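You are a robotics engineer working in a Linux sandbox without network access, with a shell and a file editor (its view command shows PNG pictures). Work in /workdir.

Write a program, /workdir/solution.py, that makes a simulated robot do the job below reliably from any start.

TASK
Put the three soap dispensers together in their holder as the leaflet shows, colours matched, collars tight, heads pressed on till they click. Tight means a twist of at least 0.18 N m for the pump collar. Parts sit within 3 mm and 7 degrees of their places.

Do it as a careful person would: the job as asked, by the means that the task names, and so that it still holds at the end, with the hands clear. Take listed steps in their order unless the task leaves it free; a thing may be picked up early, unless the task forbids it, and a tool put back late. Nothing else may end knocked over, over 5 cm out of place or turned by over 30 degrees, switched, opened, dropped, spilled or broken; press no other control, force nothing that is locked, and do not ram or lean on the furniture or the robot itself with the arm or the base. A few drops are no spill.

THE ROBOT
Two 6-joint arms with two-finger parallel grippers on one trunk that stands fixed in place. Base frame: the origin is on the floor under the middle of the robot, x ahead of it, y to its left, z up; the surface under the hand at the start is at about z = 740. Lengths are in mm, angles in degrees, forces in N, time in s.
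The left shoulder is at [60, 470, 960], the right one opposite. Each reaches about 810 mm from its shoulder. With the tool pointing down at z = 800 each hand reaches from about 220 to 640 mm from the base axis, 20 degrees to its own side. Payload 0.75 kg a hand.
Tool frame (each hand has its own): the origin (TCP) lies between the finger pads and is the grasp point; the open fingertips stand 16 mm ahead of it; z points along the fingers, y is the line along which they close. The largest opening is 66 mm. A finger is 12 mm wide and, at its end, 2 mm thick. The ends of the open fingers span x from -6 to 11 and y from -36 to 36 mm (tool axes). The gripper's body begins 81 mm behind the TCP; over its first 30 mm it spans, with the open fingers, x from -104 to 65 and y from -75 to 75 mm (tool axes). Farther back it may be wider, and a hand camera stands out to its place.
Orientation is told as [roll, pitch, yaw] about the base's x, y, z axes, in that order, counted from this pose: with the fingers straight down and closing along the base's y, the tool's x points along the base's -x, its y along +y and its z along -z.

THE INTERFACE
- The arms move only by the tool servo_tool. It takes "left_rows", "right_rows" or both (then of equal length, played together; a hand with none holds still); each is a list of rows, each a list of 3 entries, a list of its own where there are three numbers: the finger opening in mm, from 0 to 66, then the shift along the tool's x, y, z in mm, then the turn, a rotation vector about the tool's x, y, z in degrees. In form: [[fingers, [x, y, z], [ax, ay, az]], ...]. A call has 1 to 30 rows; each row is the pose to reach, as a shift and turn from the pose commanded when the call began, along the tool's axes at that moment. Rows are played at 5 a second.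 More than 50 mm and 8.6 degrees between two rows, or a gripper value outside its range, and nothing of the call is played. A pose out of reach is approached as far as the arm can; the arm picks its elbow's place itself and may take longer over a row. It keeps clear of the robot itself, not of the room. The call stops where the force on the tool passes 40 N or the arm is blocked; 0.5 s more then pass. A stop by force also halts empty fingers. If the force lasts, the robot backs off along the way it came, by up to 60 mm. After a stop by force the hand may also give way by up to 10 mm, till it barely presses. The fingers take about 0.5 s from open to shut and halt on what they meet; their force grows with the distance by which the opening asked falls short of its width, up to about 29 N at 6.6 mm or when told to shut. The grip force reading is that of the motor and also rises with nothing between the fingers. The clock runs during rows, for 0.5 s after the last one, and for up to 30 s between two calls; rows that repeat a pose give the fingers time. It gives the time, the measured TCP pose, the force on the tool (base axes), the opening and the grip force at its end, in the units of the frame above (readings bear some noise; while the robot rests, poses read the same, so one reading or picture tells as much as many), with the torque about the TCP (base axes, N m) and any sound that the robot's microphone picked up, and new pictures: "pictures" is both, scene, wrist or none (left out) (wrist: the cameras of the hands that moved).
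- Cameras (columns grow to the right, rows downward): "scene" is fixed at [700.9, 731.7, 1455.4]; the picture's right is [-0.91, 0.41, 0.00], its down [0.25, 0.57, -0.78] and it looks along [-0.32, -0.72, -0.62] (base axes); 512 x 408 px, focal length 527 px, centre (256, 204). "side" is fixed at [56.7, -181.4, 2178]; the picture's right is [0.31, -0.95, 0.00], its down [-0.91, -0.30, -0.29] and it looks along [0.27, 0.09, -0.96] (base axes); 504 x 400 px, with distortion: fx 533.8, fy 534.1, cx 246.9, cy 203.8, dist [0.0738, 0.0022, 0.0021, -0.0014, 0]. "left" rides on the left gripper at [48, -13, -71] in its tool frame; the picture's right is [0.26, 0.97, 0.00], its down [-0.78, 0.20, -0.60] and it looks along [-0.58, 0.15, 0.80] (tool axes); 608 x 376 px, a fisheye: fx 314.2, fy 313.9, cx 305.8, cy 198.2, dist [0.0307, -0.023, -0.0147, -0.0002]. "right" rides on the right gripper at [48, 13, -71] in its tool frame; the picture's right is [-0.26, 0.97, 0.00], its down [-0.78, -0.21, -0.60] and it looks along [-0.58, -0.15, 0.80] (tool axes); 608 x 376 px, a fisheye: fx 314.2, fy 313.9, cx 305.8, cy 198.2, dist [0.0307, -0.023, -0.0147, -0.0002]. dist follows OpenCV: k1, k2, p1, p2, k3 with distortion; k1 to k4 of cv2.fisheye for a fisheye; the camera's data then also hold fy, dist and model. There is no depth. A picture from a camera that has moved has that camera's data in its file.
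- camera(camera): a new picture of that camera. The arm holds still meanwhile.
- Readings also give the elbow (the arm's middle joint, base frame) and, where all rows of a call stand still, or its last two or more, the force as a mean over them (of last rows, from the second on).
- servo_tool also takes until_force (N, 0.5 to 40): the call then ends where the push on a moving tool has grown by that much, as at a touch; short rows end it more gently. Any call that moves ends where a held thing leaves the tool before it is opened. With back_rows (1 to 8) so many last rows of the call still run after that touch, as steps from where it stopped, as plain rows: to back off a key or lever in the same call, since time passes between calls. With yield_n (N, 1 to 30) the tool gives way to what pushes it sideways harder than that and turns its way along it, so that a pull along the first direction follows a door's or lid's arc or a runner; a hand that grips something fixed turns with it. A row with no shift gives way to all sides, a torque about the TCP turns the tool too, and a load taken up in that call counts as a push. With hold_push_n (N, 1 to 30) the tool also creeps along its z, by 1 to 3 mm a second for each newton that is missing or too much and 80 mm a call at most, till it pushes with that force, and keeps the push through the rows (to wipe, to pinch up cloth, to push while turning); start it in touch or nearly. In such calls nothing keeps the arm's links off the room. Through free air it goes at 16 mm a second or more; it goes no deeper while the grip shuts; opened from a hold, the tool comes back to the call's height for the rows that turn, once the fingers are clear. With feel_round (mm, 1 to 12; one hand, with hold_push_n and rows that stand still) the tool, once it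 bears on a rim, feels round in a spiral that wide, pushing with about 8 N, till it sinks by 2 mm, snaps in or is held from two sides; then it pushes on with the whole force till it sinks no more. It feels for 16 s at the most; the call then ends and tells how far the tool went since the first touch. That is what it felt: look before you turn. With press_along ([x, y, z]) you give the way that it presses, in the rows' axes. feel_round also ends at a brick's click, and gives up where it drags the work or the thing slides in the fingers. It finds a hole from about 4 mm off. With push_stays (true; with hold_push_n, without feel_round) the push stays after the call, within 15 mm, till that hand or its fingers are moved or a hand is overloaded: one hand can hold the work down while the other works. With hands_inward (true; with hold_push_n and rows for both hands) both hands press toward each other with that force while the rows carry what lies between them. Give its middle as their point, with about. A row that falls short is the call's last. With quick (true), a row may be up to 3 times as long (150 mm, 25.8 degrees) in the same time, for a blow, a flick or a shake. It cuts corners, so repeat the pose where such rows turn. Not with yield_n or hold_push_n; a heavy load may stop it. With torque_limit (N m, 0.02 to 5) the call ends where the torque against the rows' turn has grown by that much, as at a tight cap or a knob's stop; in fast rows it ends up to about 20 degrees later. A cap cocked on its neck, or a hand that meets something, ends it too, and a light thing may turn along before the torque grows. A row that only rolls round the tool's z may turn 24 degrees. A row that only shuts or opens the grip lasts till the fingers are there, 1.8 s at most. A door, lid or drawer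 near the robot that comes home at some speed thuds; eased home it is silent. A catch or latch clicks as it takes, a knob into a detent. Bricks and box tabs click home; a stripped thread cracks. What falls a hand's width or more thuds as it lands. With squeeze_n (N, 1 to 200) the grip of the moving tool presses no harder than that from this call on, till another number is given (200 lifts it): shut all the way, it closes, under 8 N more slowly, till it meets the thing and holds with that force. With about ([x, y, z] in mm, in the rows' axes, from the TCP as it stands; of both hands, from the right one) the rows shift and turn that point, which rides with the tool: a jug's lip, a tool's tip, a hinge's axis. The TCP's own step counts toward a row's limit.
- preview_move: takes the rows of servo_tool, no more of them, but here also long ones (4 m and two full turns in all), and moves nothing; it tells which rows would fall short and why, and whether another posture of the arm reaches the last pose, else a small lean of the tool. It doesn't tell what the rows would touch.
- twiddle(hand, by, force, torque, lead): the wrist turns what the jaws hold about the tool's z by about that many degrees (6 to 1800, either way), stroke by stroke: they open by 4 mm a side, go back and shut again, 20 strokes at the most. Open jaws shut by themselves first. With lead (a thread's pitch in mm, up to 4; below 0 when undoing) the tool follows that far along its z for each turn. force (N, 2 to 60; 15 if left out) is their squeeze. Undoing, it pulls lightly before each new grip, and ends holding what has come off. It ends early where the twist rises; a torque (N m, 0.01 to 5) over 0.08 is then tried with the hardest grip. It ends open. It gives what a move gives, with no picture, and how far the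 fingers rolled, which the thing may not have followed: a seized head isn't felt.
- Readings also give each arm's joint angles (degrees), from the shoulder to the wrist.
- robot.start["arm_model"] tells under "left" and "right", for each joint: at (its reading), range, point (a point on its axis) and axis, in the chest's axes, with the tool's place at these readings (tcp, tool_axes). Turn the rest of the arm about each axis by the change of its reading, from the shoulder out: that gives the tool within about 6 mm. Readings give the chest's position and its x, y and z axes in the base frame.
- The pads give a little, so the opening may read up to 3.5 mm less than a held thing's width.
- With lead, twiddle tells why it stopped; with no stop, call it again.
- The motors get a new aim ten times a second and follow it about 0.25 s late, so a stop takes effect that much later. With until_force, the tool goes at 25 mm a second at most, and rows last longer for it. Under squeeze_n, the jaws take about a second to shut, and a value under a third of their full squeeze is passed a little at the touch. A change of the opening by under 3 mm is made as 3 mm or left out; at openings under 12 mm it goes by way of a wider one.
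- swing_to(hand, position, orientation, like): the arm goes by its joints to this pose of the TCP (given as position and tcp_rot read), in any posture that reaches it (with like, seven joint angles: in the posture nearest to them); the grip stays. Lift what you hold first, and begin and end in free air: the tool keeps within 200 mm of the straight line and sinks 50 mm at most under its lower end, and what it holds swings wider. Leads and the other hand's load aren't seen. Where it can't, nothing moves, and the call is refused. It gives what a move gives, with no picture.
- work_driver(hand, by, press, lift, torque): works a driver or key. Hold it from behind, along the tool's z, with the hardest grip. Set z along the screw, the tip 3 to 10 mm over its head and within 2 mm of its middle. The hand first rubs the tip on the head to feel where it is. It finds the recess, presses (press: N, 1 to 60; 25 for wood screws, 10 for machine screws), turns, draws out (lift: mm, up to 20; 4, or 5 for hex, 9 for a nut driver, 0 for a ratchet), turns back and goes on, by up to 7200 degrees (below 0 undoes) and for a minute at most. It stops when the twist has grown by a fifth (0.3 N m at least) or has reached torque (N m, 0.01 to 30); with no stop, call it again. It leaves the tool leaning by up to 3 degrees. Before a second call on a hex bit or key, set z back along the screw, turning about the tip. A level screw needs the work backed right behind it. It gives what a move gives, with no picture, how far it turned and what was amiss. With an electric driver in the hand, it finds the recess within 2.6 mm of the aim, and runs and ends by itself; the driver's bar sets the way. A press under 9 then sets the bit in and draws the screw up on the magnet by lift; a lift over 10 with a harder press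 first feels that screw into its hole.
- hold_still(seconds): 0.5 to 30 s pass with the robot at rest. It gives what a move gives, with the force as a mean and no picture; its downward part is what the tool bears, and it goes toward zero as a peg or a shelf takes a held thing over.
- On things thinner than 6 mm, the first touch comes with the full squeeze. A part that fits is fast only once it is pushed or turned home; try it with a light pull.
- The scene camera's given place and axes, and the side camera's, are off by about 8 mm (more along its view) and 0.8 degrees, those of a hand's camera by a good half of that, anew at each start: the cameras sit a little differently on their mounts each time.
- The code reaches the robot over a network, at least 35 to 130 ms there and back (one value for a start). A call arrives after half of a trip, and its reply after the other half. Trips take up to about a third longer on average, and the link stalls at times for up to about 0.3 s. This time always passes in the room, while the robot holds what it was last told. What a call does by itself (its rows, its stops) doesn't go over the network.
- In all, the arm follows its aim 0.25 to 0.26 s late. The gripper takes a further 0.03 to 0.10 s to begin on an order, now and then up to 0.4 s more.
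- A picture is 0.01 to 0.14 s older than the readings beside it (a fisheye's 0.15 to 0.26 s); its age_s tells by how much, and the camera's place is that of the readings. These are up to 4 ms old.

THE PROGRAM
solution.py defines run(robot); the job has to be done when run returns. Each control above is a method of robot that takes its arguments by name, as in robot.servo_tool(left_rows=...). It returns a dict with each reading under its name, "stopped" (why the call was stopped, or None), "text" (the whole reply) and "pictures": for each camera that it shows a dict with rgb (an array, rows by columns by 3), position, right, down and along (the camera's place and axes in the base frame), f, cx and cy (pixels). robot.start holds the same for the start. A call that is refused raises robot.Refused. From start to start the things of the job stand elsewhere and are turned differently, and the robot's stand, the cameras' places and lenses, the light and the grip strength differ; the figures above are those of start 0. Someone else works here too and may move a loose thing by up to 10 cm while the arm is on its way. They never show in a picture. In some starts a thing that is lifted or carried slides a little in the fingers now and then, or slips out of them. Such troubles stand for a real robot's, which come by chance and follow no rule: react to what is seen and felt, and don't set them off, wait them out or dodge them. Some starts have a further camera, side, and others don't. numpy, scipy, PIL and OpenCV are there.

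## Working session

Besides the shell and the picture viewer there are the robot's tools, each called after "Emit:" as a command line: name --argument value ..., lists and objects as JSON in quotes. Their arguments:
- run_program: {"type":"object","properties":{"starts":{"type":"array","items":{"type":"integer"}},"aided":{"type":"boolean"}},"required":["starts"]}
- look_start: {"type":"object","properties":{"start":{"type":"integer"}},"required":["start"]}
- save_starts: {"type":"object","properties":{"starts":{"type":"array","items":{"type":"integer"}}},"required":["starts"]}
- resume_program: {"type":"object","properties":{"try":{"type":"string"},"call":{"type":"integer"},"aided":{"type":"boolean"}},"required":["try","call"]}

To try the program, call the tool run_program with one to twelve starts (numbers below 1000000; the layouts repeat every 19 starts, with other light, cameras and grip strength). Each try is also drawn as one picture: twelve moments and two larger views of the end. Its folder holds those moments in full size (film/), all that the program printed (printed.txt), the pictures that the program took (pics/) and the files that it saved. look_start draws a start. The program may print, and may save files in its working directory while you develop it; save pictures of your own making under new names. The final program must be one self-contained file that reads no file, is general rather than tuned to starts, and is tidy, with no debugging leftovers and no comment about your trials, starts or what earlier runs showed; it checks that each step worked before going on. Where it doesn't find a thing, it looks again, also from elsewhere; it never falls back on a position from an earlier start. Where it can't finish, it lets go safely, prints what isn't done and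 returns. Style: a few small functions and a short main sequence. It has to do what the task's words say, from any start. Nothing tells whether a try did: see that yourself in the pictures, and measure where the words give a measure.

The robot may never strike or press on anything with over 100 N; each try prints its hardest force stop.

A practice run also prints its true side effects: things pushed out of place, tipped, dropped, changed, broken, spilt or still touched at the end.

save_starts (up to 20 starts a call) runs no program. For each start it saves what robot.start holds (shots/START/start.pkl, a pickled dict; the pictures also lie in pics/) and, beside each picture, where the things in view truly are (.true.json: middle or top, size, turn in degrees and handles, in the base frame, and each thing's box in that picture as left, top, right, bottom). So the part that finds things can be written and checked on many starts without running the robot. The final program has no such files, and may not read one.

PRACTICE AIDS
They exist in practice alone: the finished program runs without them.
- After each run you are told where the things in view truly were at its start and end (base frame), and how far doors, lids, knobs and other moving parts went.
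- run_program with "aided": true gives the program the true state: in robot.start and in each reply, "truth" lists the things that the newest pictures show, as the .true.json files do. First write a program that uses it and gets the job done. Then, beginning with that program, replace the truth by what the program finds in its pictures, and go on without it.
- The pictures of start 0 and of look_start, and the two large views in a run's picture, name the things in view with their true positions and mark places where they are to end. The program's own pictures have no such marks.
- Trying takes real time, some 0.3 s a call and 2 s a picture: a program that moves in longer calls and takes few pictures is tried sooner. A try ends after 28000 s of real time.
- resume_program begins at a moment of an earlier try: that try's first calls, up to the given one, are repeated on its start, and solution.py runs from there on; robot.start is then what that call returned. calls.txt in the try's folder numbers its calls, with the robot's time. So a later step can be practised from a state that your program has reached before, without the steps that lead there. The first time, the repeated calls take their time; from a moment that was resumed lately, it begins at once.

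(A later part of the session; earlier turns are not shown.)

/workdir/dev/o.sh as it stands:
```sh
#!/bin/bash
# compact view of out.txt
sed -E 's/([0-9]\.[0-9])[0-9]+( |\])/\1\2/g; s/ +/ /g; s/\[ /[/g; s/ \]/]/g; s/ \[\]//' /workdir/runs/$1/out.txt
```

Emit:
run_program --starts '[1,8,11,15,10,17,18,2,3,7,9,13]' --aided true

```text
start 1: the program ran to its end; ended at 1916 s after 1179 calls; force stops 0; side effects: none; picture: runs/023_start1/film.png
truly, at the start (base frame, mm): cream holder middle [500.0, -125.0, 757.0], turned 78.0 degrees; orange bottle middle [455.0, 263.0, 785.0], turned -67.0 degrees; pump insert middle [532.0, -309.0, 803.0], turned 94.0 degrees; orange name plate middle [345.0, 127.0, 761.0], turned -94.0 degrees; green bottle middle [459.0, 78.0, 785.0], turned -8.0 degrees; pump insert middle [535.0, -354.0, 803.0], turned 94.0 degrees; green name plate middle [356.0, 258.0, 761.0], turned -94.0 degrees; blue bottle middle [538.0, 231.0, 785.0], turned -82.0 degrees; pump insert middle [538.0, -399.0, 803.0], turned 94.0 degrees; blue name plate middle [350.0, 192.0, 761.0], turned -94.0 degrees; pump collar middle [310.0, -521.0, 748.0], turned -143.0 degrees; orange pump head middle [271.0, -155.0, 749.0], turned -2.0 degrees; pump collar middle [264.0, -322.0, 748.0], turned 180.0 degrees; green pump head middle [342.0, -9.0, 749.0], turned 92.0 degrees; pump collar middle [351.0, -243.0, 748.0], turned -83.0 degrees; blue pump head middle [280.0, -224.0, 749.0], turned 97.0 degrees
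truly, at the end (base frame, mm): cream holder middle [364.0, -80.0, 757.0], turned 172.0 degrees; orange bottle middle [441.0, -106.0, 795.0], turned 172.0 degrees; pump insert middle [283.0, -82.0, 821.0], turned 148.0 degrees; orange name plate middle [448.0, -54.0, 767.0], turned 172.0 degrees; green bottle middle [362.0, -94.0, 795.0], turned -98.0 degrees; pump insert middle [441.0, -106.0, 821.0], turned 116.0 degrees; green name plate middle [369.0, -42.0, 767.0], turned -8.0 degrees; blue bottle middle [283.0, -82.0, 795.0], turned 172.0 degrees; pump insert middle [362.0, -95.0, 821.0], turned 122.0 degrees; blue name plate middle [290.0, -30.0, 767.0], turned 172.0 degrees; pump collar middle [441.0, -106.0, 837.0], turned -92.0 degrees; orange pump head middle [443.0, -95.0, 871.0], turned 170.0 degrees; pump collar middle [283.0, -82.0, 837.0], turned -144.0 degrees; green pump head middle [364.0, -84.0, 871.0], turned 173.0 degrees; pump collar middle [362.0, -94.0, 837.0], turned -79.0 degrees; blue pump head middle [284.0, -71.0, 871.0], turned 172.0 degrees
Trouble: the holder is not where it should be.
Trouble: the collar (blue) is not where it should be.
Not done: nothing

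start 8: the program ran to its end; ended at 1590 s after 1031 calls; force stops 0; side effects: none; picture: runs/023_start8/film.png
truly, at the start (base frame, mm): cream holder middle [415.0, -134.0, 757.0], turned -105.0 degrees; orange bottle middle [579.0, -143.0, 785.0], turned 111.0 degrees; pump insert middle [460.0, -321.0, 803.0], turned 87.0 degrees; orange name plate middle [269.0, -19.0, 761.0], turned -97.0 degrees; green bottle middle [525.0, 88.0, 785.0], turned -89.0 degrees; pump insert middle [458.0, -366.0, 803.0], turned 87.0 degrees; green name plate middle [285.0, 112.0, 761.0], turned -97.0 degrees; blue bottle middle [481.0, 325.0, 785.0], turned 134.0 degrees; pump insert middle [456.0, -411.0, 803.0], turned 87.0 degrees; blue name plate middle [277.0, 46.0, 761.0], turned -97.0 degrees; pump collar middle [452.0, -476.0, 748.0], turned -90.0 degrees; orange pump head middle [307.0, -411.0, 749.0], turned -80.0 degrees; pump collar middle [291.0, -229.0, 748.0], turned 26.0 degrees; green pump head middle [573.0, -296.0, 749.0], turned 27.0 degrees; pump collar middle [664.0, -384.0, 748.0], turned 5.0 degrees; blue pump head middle [361.0, -472.0, 749.0], turned 135.0 degrees
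truly, at the end (base frame, mm): cream holder middle [376.0, -120.0, 757.0], turned -92.0 degrees; orange bottle middle [393.0, -40.0, 795.0], turned 178.0 degrees; pump insert middle [393.0, -40.0, 821.0], turned 138.0 degrees; orange name plate middle [340.0, -39.0, 767.0], turned -92.0 degrees; green bottle middle [390.0, -121.0, 795.0], turned -91.0 degrees; pump insert middle [389.0, -121.0, 821.0], turned 117.0 degrees; green name plate middle [338.0, -118.0, 767.0], turned -92.0 degrees; blue bottle middle [388.0, -201.0, 795.0], turned -1.0 degrees; pump insert middle [387.0, -201.0, 821.0], turned 117.0 degrees; blue name plate middle [336.0, -198.0, 767.0], turned 89.0 degrees; pump collar middle [390.0, -121.0, 837.0], turned -141.0 degrees; orange pump head middle [382.0, -39.0, 872.0], turned -91.0 degrees; pump collar middle [393.0, -40.0, 837.0], turned 87.0 degrees; green pump head middle [378.0, -121.0, 871.0], turned -91.0 degrees; pump collar middle [388.0, -201.0, 837.0], turned 30.0 degrees; blue pump head middle [376.0, -202.0, 871.0], turned -89.0 degrees
Not done: nothing

start 11: the program ran to its end; ended at 1807 s after 1207 calls; force stops 0; side effects: none; picture: runs/023_start11/film.png
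truly, at the start (base frame, mm): cream holder middle [509.0, 85.0, 757.0], turned -112.0 degrees; orange bottle middle [426.0, 293.0, 785.0], turned -143.0 degrees; pump insert middle [466.0, -143.0, 803.0], turned 106.0 degrees; orange name plate middle [298.0, 131.0, 761.0], turned -99.0 degrees; green bottle middle [507.0, 383.0, 785.0], turned 62.0 degrees; pump insert middle [479.0, -186.0, 803.0], turned 106.0 degrees; green name plate middle [319.0, 261.0, 761.0], turned -99.0 degrees; blue bottle middle [298.0, 455.0, 785.0], turned -12.0 degrees; pump insert middle [491.0, -230.0, 803.0], turned 106.0 degrees; blue name plate middle [308.0, 196.0, 761.0], turned -99.0 degrees; pump collar middle [347.0, -274.0, 748.0], turned -29.0 degrees; orange pump head middle [278.0, -259.0, 749.0], turned -154.0 degrees; pump collar middle [271.0, -161.0, 748.0], turned 21.0 degrees; green pump head middle [369.0, -177.0, 749.0], turned -123.0 degrees; pump collar middle [577.0, -169.0, 748.0], turned 28.0 degrees; blue pump head middle [690.0, -285.0, 749.0], turned 24.0 degrees
truly, at the end (base frame, mm): cream holder middle [350.0, -119.0, 757.0], turned -91.0 degrees; orange bottle middle [365.0, -40.0, 795.0], turned 180.0 degrees; orange name plate middle [313.0, -39.0, 767.0], turned -90.0 degrees; green bottle middle [364.0, -120.0, 795.0], turned 180.0 degrees; pump insert middle [365.0, -40.0, 821.0], turned 141.0 degrees; green name plate middle [312.0, -119.0, 767.0], turned -90.0 degrees; blue bottle middle [363.0, -200.0, 795.0], turned 180.0 degrees; pump insert middle [364.0, -121.0, 821.0], turned 117.0 degrees; blue name plate middle [311.0, -199.0, 767.0], turned -91.0 degrees; pump collar middle [363.0, -200.0, 837.0], turned -56.0 degrees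; orange pump head middle [354.0, -40.0, 871.0], turned -90.0 degrees; pump collar middle [365.0, -40.0, 837.0], turned -59.0 degrees; green pump head middle [353.0, -121.0, 872.0], turned -90.0 degrees; pump collar middle [364.0, -120.0, 837.0], turned 8.0 degrees; blue pump head middle [352.0, -200.0, 872.0], turned -90.0 degrees; sign stand middle [308.0, 202.0, 746.0], turned -99.0 degrees
Not done: nothing

start 15: the program ran to its end; ended at 2119 s after 1278 calls; force stops 0; side effects: none; picture: runs/023_start15/film.png
truly, at the start (base frame, mm): cream holder middle [432.0, 74.0, 757.0], turned 174.0 degrees; orange bottle middle [516.0, 388.0, 785.0], turned -10.0 degrees; pump insert middle [505.0, -181.0, 803.0], turned 73.0 degrees; orange name plate middle [385.0, 193.0, 761.0], turned -89.0 degrees; green bottle middle [573.0, 230.0, 785.0], turned 79.0 degrees; pump insert middle [492.0, -224.0, 803.0], turned 73.0 degrees; green name plate middle [383.0, 325.0, 761.0], turned -89.0 degrees; blue bottle middle [330.0, -41.0, 785.0], turned 14.0 degrees; pump insert middle [478.0, -267.0, 803.0], turned 73.0 degrees; blue name plate middle [384.0, 259.0, 761.0], turned -89.0 degrees; pump collar middle [621.0, 52.0, 748.0], turned 3.0 degrees; orange pump head middle [375.0, -210.0, 749.0], turned -136.0 degrees; pump collar middle [393.0, -112.0, 748.0], turned -119.0 degrees; green pump head middle [411.0, -30.0, 749.0], turned -112.0 degrees; pump collar middle [616.0, -68.0, 748.0], turned -62.0 degrees; blue pump head middle [626.0, -293.0, 749.0], turned -46.0 degrees
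truly, at the end (base frame, mm): cream holder middle [336.0, -154.0, 757.0], turned 91.0 degrees; orange bottle middle [322.0, -235.0, 795.0], turned -89.0 degrees; pump insert middle [320.0, -76.0, 821.0], turned 105.0 degrees; orange name plate middle [375.0, -234.0, 767.0], turned 91.0 degrees; green bottle middle [322.0, -155.0, 795.0], turned 2.0 degrees; pump insert middle [322.0, -236.0, 821.0], turned 80.0 degrees; green name plate middle [373.0, -154.0, 767.0], turned -89.0 degrees; blue bottle middle [320.0, -75.0, 795.0], turned 1.0 degrees; pump insert middle [322.0, -155.0, 821.0], turned 92.0 degrees; blue name plate middle [372.0, -74.0, 767.0], turned 91.0 degrees; pump collar middle [320.0, -75.0, 837.0], turned -46.0 degrees; orange pump head middle [333.0, -235.0, 871.0], turned 91.0 degrees; pump collar middle [322.0, -235.0, 837.0], turned -128.0 degrees; green pump head middle [333.0, -155.0, 871.0], turned 92.0 degrees; pump collar middle [322.0, -155.0, 837.0], turned 83.0 degrees; blue pump head middle [331.0, -75.0, 872.0], turned 92.0 degrees
Trouble: the collar (green) is not seen in the fingers.
Not done: nothing

start 10: the program ran to its end; ended at 1654 s after 1077 calls; force stops 0; side effects: none; picture: runs/023_start10/film.png
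truly, at the start (base frame, mm): cream holder middle [458.0, -46.0, 757.0], turned -92.0 degrees; orange bottle middle [305.0, -29.0, 785.0], turned -105.0 degrees; pump insert middle [429.0, -289.0, 803.0], turned 96.0 degrees; orange name plate middle [443.0, 168.0, 761.0], turned -77.0 degrees; green bottle middle [603.0, 225.0, 785.0], turned 24.0 degrees; pump insert middle [433.0, -333.0, 803.0], turned 96.0 degrees; green name plate middle [414.0, 297.0, 761.0], turned -77.0 degrees; blue bottle middle [570.0, -18.0, 785.0], turned 165.0 degrees; pump insert middle [438.0, -378.0, 803.0], turned 96.0 degrees; blue name plate middle [429.0, 233.0, 761.0], turned -77.0 degrees; pump collar middle [343.0, -155.0, 748.0], turned -123.0 degrees; orange pump head middle [311.0, -489.0, 749.0], turned 93.0 degrees; pump collar middle [309.0, -291.0, 748.0], turned -143.0 degrees; green pump head middle [345.0, -368.0, 749.0], turned 64.0 degrees; pump collar middle [340.0, -222.0, 748.0], turned 65.0 degrees; blue pump head middle [522.0, -281.0, 749.0], turned -57.0 degrees
truly, at the end (base frame, mm): cream holder middle [372.0, -80.0, 757.0], turned 170.0 degrees; orange bottle middle [449.0, -108.0, 795.0], turned -10.0 degrees; pump insert middle [291.0, -80.0, 821.0], turned 122.0 degrees; orange name plate middle [457.0, -58.0, 767.0], turned -10.0 degrees; green bottle middle [370.0, -94.0, 795.0], turned -10.0 degrees; pump insert middle [449.0, -107.0, 821.0], turned 121.0 degrees; green name plate middle [379.0, -43.0, 767.0], turned 170.0 degrees; blue bottle middle [291.0, -80.0, 795.0], turned 170.0 degrees; pump insert middle [370.0, -94.0, 821.0], turned 129.0 degrees; blue name plate middle [300.0, -29.0, 767.0], turned 170.0 degrees; pump collar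 middle [291.0, -80.0, 837.0], turned -138.0 degrees; orange pump head middle [451.0, -97.0, 872.0], turned 169.0 degrees; pump collar middle [449.0, -108.0, 837.0], turned -132.0 degrees; green pump head middle [372.0, -83.0, 871.0], turned 170.0 degrees; pump collar middle [370.0, -94.0, 837.0], turned 95.0 degrees; blue pump head middle [293.0, -69.0, 871.0], turned 171.0 degrees
Not done: nothing

start 17: the program ran to its end; ended at 2005 s after 1227 calls; force stops 0; side effects: none; picture: runs/023_start17/film.png
truly, at the start (base frame, mm): cream holder middle [417.0, -82.0, 757.0], turned -55.0 degrees; orange bottle middle [526.0, 323.0, 785.0], turned 79.0 degrees; pump insert middle [533.0, -306.0, 803.0], turned 92.0 degrees; orange name plate middle [440.0, 218.0, 761.0], turned -72.0 degrees; green bottle middle [578.0, 13.0, 785.0], turned 74.0 degrees; pump insert middle [534.0, -351.0, 803.0], turned 92.0 degrees; green name plate middle [399.0, 344.0, 761.0], turned -72.0 degrees; blue bottle middle [645.0, 129.0, 785.0], turned 114.0 degrees; pump insert middle [536.0, -396.0, 803.0], turned 92.0 degrees; blue name plate middle [420.0, 281.0, 761.0], turned -72.0 degrees; pump collar middle [392.0, -386.0, 748.0], turned -112.0 degrees; orange pump head middle [455.0, -391.0, 749.0], turned 53.0 degrees; pump collar middle [609.0, -406.0, 748.0], turned -101.0 degrees; green pump head middle [342.0, -276.0, 749.0], turned -10.0 degrees; pump collar middle [423.0, -259.0, 748.0], turned -42.0 degrees; blue pump head middle [368.0, -453.0, 749.0], turned -60.0 degrees
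truly, at the end (base frame, mm): cream holder middle [426.0, -207.0, 757.0], turned -158.0 degrees; orange bottle middle [505.0, -190.0, 795.0], turned 111.0 degrees; pump insert middle [431.0, -219.0, 821.0], turned 118.0 degrees; orange name plate middle [486.0, -142.0, 767.0], turned 22.0 degrees; green bottle middle [431.0, -219.0, 795.0], turned -68.0 degrees; pump insert middle [356.0, -249.0, 821.0], turned 116.0 degrees; green name plate middle [411.0, -172.0, 767.0], turned 22.0 degrees; blue bottle middle [356.0, -249.0, 795.0], turned 112.0 degrees; pump insert middle [505.0, -190.0, 821.0], turned 115.0 degrees; blue name plate middle [337.0, -202.0, 767.0], turned 22.0 degrees; pump collar middle [505.0, -190.0, 837.0], turned -97.0 degrees; orange pump head middle [501.0, -180.0, 872.0], turned -161.0 degrees; pump collar middle [356.0, -249.0, 837.0], turned -68.0 degrees; green pump head middle [427.0, -209.0, 872.0], turned -160.0 degrees; pump collar middle [431.0, -219.0, 837.0], turned 47.0 degrees; blue pump head middle [352.0, -239.0, 872.0], turned -159.0 degrees
Trouble: the bottle (blue) is not where it should be.
Not done: nothing

start 18: the program ran to its end; ended at 1560 s after 1005 calls; force stops 0; side effects: none; picture: runs/023_start18/film.png
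truly, at the start (base frame, mm): cream holder middle [498.0, -95.0, 757.0], turned 122.0 degrees; orange bottle middle [594.0, 357.0, 785.0], turned -21.0 degrees; pump insert middle [443.0, -293.0, 803.0], turned 109.0 degrees; orange name plate middle [301.0, 81.0, 761.0], turned -98.0 degrees; green bottle middle [398.0, 314.0, 785.0], turned -95.0 degrees; pump insert middle [458.0, -335.0, 803.0], turned 109.0 degrees; green name plate middle [319.0, 212.0, 761.0], turned -98.0 degrees; blue bottle middle [482.0, 235.0, 785.0], turned -115.0 degrees; pump insert middle [473.0, -378.0, 803.0], turned 109.0 degrees; blue name plate middle [310.0, 146.0, 761.0], turned -98.0 degrees; pump collar middle [346.0, -290.0, 748.0], turned 24.0 degrees; orange pump head middle [287.0, -122.0, 749.0], turned 119.0 degrees; pump collar middle [273.0, -433.0, 748.0], turned 133.0 degrees; green pump head middle [294.0, -65.0, 749.0], turned -101.0 degrees; pump collar middle [626.0, -427.0, 748.0], turned -23.0 degrees; blue pump head middle [328.0, -232.0, 749.0], turned 80.0 degrees
truly, at the end (base frame, mm): cream holder middle [377.0, -80.0, 757.0], turned 170.0 degrees; orange bottle middle [452.0, -108.0, 795.0], turned -10.0 degrees; orange name plate middle [462.0, -58.0, 767.0], turned -11.0 degrees; green bottle middle [374.0, -94.0, 795.0], turned 170.0 degrees; pump insert middle [374.0, -95.0, 821.0], turned 145.0 degrees; green name plate middle [383.0, -43.0, 767.0], turned -10.0 degrees; blue bottle middle [296.0, -79.0, 795.0], turned 170.0 degrees; pump insert middle [295.0, -79.0, 821.0], turned 160.0 degrees; blue name plate middle [304.0, -28.0, 767.0], turned 170.0 degrees; pump collar middle [452.0, -108.0, 837.0], turned 40.0 degrees; orange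 pump head middle [454.0, -97.0, 871.0], turned 169.0 degrees; pump collar middle [296.0, -79.0, 837.0], turned 176.0 degrees; green pump head middle [376.0, -84.0, 871.0], turned 170.0 degrees; pump collar middle [374.0, -94.0, 837.0], turned 23.0 degrees; blue pump head middle [297.0, -69.0, 872.0], turned 170.0 degrees; pump stand middle [456.0, -337.0, 781.0], turned -70.0 degrees
Not done: nothing

start 2: the program ran to its end; ended at 2001 s after 1312 calls; force stops 0; side effects: none; picture: runs/023_start2/film.png
truly, at the start (base frame, mm): cream holder middle [410.0, -69.0, 757.0], turned -92.0 degrees; orange bottle middle [583.0, 168.0, 785.0], turned -177.0 degrees; pump insert middle [533.0, -282.0, 803.0], turned 57.0 degrees; orange name plate middle [357.0, 178.0, 761.0], turned -108.0 degrees; green bottle middle [458.0, 412.0, 785.0], turned -123.0 degrees; pump insert middle [509.0, -320.0, 803.0], turned 57.0 degrees; green name plate middle [398.0, 303.0, 761.0], turned -108.0 degrees; blue bottle middle [487.0, 275.0, 785.0], turned 163.0 degrees; pump insert middle [484.0, -358.0, 803.0], turned 57.0 degrees; blue name plate middle [377.0, 240.0, 761.0], turned -108.0 degrees; pump collar middle [307.0, -366.0, 748.0], turned 36.0 degrees; orange pump head middle [270.0, -169.0, 749.0], turned -139.0 degrees; pump collar middle [519.0, -114.0, 748.0], turned -68.0 degrees; green pump head middle [327.0, -239.0, 749.0], turned 159.0 degrees; pump collar middle [392.0, -332.0, 748.0], turned 155.0 degrees; blue pump head middle [304.0, -38.0, 749.0], turned 22.0 degrees
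truly, at the end (base frame, mm): cream holder middle [368.0, -83.0, 757.0], turned 170.0 degrees; orange bottle middle [445.0, -110.0, 795.0], turned 170.0 degrees; pump insert middle [287.0, -83.0, 821.0], turned 110.0 degrees; orange name plate middle [454.0, -59.0, 767.0], turned -10.0 degrees; green bottle middle [365.0, -97.0, 795.0], turned 170.0 degrees; pump insert middle [365.0, -98.0, 821.0], turned 86.0 degrees; green name plate middle [375.0, -46.0, 767.0], turned 170.0 degrees; blue bottle middle [287.0, -84.0, 795.0], turned 80.0 degrees; pump insert middle [445.0, -111.0, 821.0], turned 86.0 degrees; blue name plate middle [297.0, -32.0, 767.0], turned -10.0 degrees; pump collar middle [287.0, -84.0, 837.0], turned 66.0 degrees; orange pump head middle [447.0, -100.0, 871.0], turned 167.0 degrees; pump collar middle [445.0, -110.0, 837.0], turned -62.0 degrees; green pump head middle [367.0, -87.0, 871.0], turned 170.0 degrees; pump collar middle [365.0, -97.0, 837.0], turned -175.0 degrees; blue pump head middle [289.0, -72.0, 871.0], turned 171.0 degrees
Trouble: the name plate (green) does not go in.
Not done: nothing

start 3: the program ran to its end; ended at 2191 s after 1321 calls; force stops 0; side effects: none; picture: runs/023_start3/film.png
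truly, at the start (base frame, mm): cream holder middle [502.0, -61.0, 757.0], turned -172.0 degrees; orange bottle middle [321.0, 231.0, 785.0], turned 115.0 degrees; pump insert middle [520.0, -256.0, 803.0], turned 78.0 degrees; orange name plate middle [408.0, 203.0, 761.0], turned -102.0 degrees; green bottle middle [598.0, 110.0, 785.0], turned 30.0 degrees; pump insert middle [511.0, -300.0, 803.0], turned 78.0 degrees; green name plate middle [435.0, 332.0, 761.0], turned -102.0 degrees; blue bottle middle [572.0, 330.0, 785.0], turned 57.0 degrees; pump insert middle [502.0, -344.0, 803.0], turned 78.0 degrees; blue name plate middle [421.0, 268.0, 761.0], turned -102.0 degrees; pump collar middle [596.0, -165.0, 748.0], turned 176.0 degrees; orange pump head middle [375.0, -369.0, 749.0], turned -153.0 degrees; pump collar middle [328.0, -142.0, 748.0], turned 96.0 degrees; green pump head middle [392.0, -165.0, 749.0], turned -62.0 degrees; pump collar middle [410.0, -244.0, 748.0], turned 47.0 degrees; blue pump head middle [342.0, -234.0, 749.0], turned 111.0 degrees
truly, at the end (base frame, mm): cream holder middle [402.0, -178.0, 757.0], turned -131.0 degrees; orange bottle middle [465.0, -128.0, 795.0], turned 49.0 degrees; pump insert middle [465.0, -128.0, 821.0], turned 84.0 degrees; orange name plate middle [427.0, -93.0, 767.0], turned -131.0 degrees; green bottle middle [412.0, -188.0, 795.0], turned -42.0 degrees; pump insert middle [358.0, -247.0, 821.0], turned 47.0 degrees; green name plate middle [374.0, -153.0, 767.0], turned 49.0 degrees; blue bottle middle [359.0, -248.0, 795.0], turned 139.0 degrees; pump insert middle [412.0, -188.0, 821.0], turned 132.0 degrees; blue name plate middle [321.0, -213.0, 767.0], turned 48.0 degrees; pump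 collar middle [359.0, -248.0, 837.0], turned 173.0 degrees; orange pump head middle [457.0, -121.0, 872.0], turned -131.0 degrees; pump collar middle [412.0, -188.0, 837.0], turned 53.0 degrees; green pump head middle [404.0, -181.0, 872.0], turned -128.0 degrees; pump collar middle [465.0, -128.0, 837.0], turned -172.0 degrees; blue pump head middle [350.0, -240.0, 872.0], turned -131.0 degrees
Trouble: out of the left arm's reach.
Trouble: there is no way to move the collar (orange).
Trouble: the pump head (blue) is not where it should be.
Not done: nothing

start 7: the program ran to its end; ended at 1646 s after 1081 calls; force stops 0; side effects: none; picture: runs/023_start7/film.png
truly, at the start (base frame, mm): cream holder middle [347.0, -103.0, 757.0], turned -79.0 degrees; orange bottle middle [411.0, 340.0, 785.0], turned 54.0 degrees; pump insert middle [478.0, -346.0, 803.0], turned 96.0 degrees; orange name plate middle [426.0, 117.0, 761.0], turned -112.0 degrees; green bottle middle [543.0, -38.0, 785.0], turned -13.0 degrees; pump insert middle [482.0, -390.0, 803.0], turned 96.0 degrees; green name plate middle [475.0, 240.0, 761.0], turned -112.0 degrees; blue bottle middle [571.0, 129.0, 785.0], turned 34.0 degrees; pump insert middle [487.0, -435.0, 803.0], turned 96.0 degrees; blue name plate middle [450.0, 179.0, 761.0], turned -112.0 degrees; pump collar middle [506.0, -246.0, 748.0], turned -44.0 degrees; orange pump head middle [431.0, -525.0, 749.0], turned 91.0 degrees; pump collar middle [277.0, -464.0, 748.0], turned 99.0 degrees; green pump head middle [396.0, -301.0, 749.0], turned -31.0 degrees; pump collar middle [518.0, -124.0, 748.0], turned 109.0 degrees; blue pump head middle [593.0, -229.0, 749.0], turned -22.0 degrees
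truly, at the end (base frame, mm): cream holder middle [370.0, -123.0, 757.0], turned -80.0 degrees; orange bottle middle [369.0, -42.0, 795.0], turned 11.0 degrees; pump insert middle [383.0, -121.0, 821.0], turned 114.0 degrees; orange name plate middle [319.0, -50.0, 767.0], turned -80.0 degrees; green bottle middle [383.0, -121.0, 795.0], turned -171.0 degrees; pump insert middle [396.0, -200.0, 821.0], turned 102.0 degrees; green name plate middle [332.0, -129.0, 767.0], turned -80.0 degrees; blue bottle middle [396.0, -200.0, 795.0], turned 100.0 degrees; pump insert middle [369.0, -42.0, 821.0], turned 89.0 degrees; blue name plate middle [346.0, -208.0, 767.0], turned -81.0 degrees; pump collar middle [383.0, -121.0, 837.0], turned -36.0 degrees; orange pump head middle [358.0, -43.0, 871.0], turned -81.0 degrees; pump collar middle [396.0, -200.0, 837.0], turned 126.0 degrees; green pump head middle [372.0, -123.0, 871.0], turned -81.0 degrees; pump collar middle [369.0, -42.0, 837.0], turned -60.0 degrees; blue pump head middle [385.0, -202.0, 871.0], turned -81.0 degrees
Not done: nothing

start 9: the program ran to its end; ended at 2050 s after 1244 calls; force stops 0; side effects: none; picture: runs/023_start9/film.png
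truly, at the start (base frame, mm): cream holder middle [454.0, -17.0, 757.0], turned -88.0 degrees; orange bottle middle [553.0, 316.0, 785.0], turned -133.0 degrees; pump insert middle [507.0, -205.0, 803.0], turned 75.0 degrees; orange name plate middle [289.0, 244.0, 761.0], turned -110.0 degrees; green bottle middle [512.0, 457.0, 785.0], turned 142.0 degrees; pump insert middle [495.0, -249.0, 803.0], turned 75.0 degrees; green name plate middle [335.0, 368.0, 761.0], turned -110.0 degrees; blue bottle middle [615.0, 138.0, 785.0], turned -14.0 degrees; pump insert middle [483.0, -292.0, 803.0], turned 75.0 degrees; blue name plate middle [312.0, 306.0, 761.0], turned -110.0 degrees; pump collar middle [381.0, 161.0, 748.0], turned -5.0 degrees; orange pump head middle [347.0, 23.0, 749.0], turned 116.0 degrees; pump collar middle [569.0, -75.0, 748.0], turned -50.0 degrees; green pump head middle [322.0, 108.0, 749.0], turned 146.0 degrees; pump collar middle [339.0, -111.0, 748.0], turned 65.0 degrees; blue pump head middle [332.0, -359.0, 749.0], turned 104.0 degrees
truly, at the end (base frame, mm): cream holder middle [294.0, -45.0, 757.0], turned 88.0 degrees; orange bottle middle [277.0, -125.0, 795.0], turned 178.0 degrees; pump insert middle [277.0, -125.0, 821.0], turned 102.0 degrees; orange name plate middle [330.0, -126.0, 767.0], turned -92.0 degrees; green bottle middle [280.0, -45.0, 795.0], turned 89.0 degrees; pump insert middle [280.0, -45.0, 821.0], turned 98.0 degrees; green name plate middle [332.0, -45.0, 767.0], turned -92.0 degrees; blue bottle middle [283.0, 36.0, 795.0], turned -92.0 degrees; pump insert middle [283.0, 36.0, 821.0], turned 104.0 degrees; blue name plate middle [334.0, 34.0, 767.0], turned -91.0 degrees; pump collar middle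 [280.0, -45.0, 837.0], turned -62.0 degrees; orange pump head middle [288.0, -126.0, 872.0], turned 88.0 degrees; pump collar middle [277.0, -125.0, 837.0], turned -12.0 degrees; green pump head middle [291.0, -45.0, 871.0], turned 89.0 degrees; pump collar middle [283.0, 36.0, 837.0], turned 56.0 degrees; blue pump head middle [294.0, 36.0, 871.0], turned 86.0 degrees
Trouble: the pump head (green) is not where it should be.
Not done: nothing

start 13: the program ran to its end; ended at 2655 s after 1378 calls; force stops 0; side effects: none; picture: runs/023_start13/film.png
truly, at the start (base frame, mm): cream holder middle [356.0, -34.0, 757.0], turned 99.0 degrees; orange bottle middle [516.0, -15.0, 785.0], turned 120.0 degrees; pump insert middle [435.0, -257.0, 803.0], turned 82.0 degrees; orange name plate middle [392.0, 175.0, 761.0], turned -92.0 degrees; green bottle middle [561.0, 295.0, 785.0], turned 128.0 degrees; pump insert middle [428.0, -302.0, 803.0], turned 82.0 degrees; green name plate middle [398.0, 307.0, 761.0], turned -92.0 degrees; blue bottle middle [497.0, 125.0, 785.0], turned 49.0 degrees; pump insert middle [422.0, -346.0, 803.0], turned 82.0 degrees; blue name plate middle [395.0, 241.0, 761.0], turned -92.0 degrees; pump collar middle [603.0, -81.0, 748.0], turned -118.0 degrees; orange pump head middle [590.0, -436.0, 749.0], turned -8.0 degrees; pump collar middle [336.0, -409.0, 748.0], turned -173.0 degrees; green pump head middle [542.0, -376.0, 749.0], turned 65.0 degrees; pump collar middle [586.0, -241.0, 748.0], turned -110.0 degrees; blue pump head middle [522.0, -115.0, 749.0], turned 74.0 degrees
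truly, at the end (base frame, mm): cream holder middle [327.0, -135.0, 757.0], turned 92.0 degrees; orange bottle middle [314.0, -216.0, 795.0], turned 92.0 degrees; pump insert middle [309.0, -55.0, 821.0], turned 113.0 degrees; orange name plate middle [389.0, 181.0, 761.0], turned -91.0 degrees; green bottle middle [313.0, -136.0, 795.0], turned 92.0 degrees; pump insert middle [315.0, -216.0, 821.0], turned 95.0 degrees; green name plate middle [365.0, -134.0, 767.0], turned -88.0 degrees; blue bottle middle [310.0, -56.0, 795.0], turned 2.0 degrees; pump insert middle [313.0, -135.0, 821.0], turned 128.0 degrees; blue name plate middle [362.0, -53.0, 767.0], turned -88.0 degrees; pump collar middle [663.0, -32.0, 748.0], turned -129.0 degrees; orange pump head middle [326.0, -215.0, 872.0], turned 93.0 degrees; pump collar middle [314.0, -216.0, 837.0], turned -148.0 degrees; green pump head middle [324.0, -134.0, 872.0], turned 95.0 degrees; pump collar middle [313.0, -136.0, 837.0], turned -100.0 degrees; blue pump head middle [522.0, -115.0, 749.0], turned 74.0 degrees
Trouble: the collar (blue) is not where it should be.
Trouble: there is no way to move the collar (blue).
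Trouble: there is no way to move the collar (blue).
Trouble: there is no way to move the collar (blue).
Trouble: there is no way to move the collar (blue).
Trouble: there is no way to move the collar (blue).
Trouble: there is no way to move the name plate (orange).
Trouble: there is no way to move the name plate (orange).
Trouble: there is no way to move the name plate (orange).
Trouble: there is no way to move the name plate (orange).
Trouble: there is no way to move the name plate (orange).
Trouble: there is no way to move the name plate (orange).
Not done: collar (blue), pump head (blue), name plate (orange)
```

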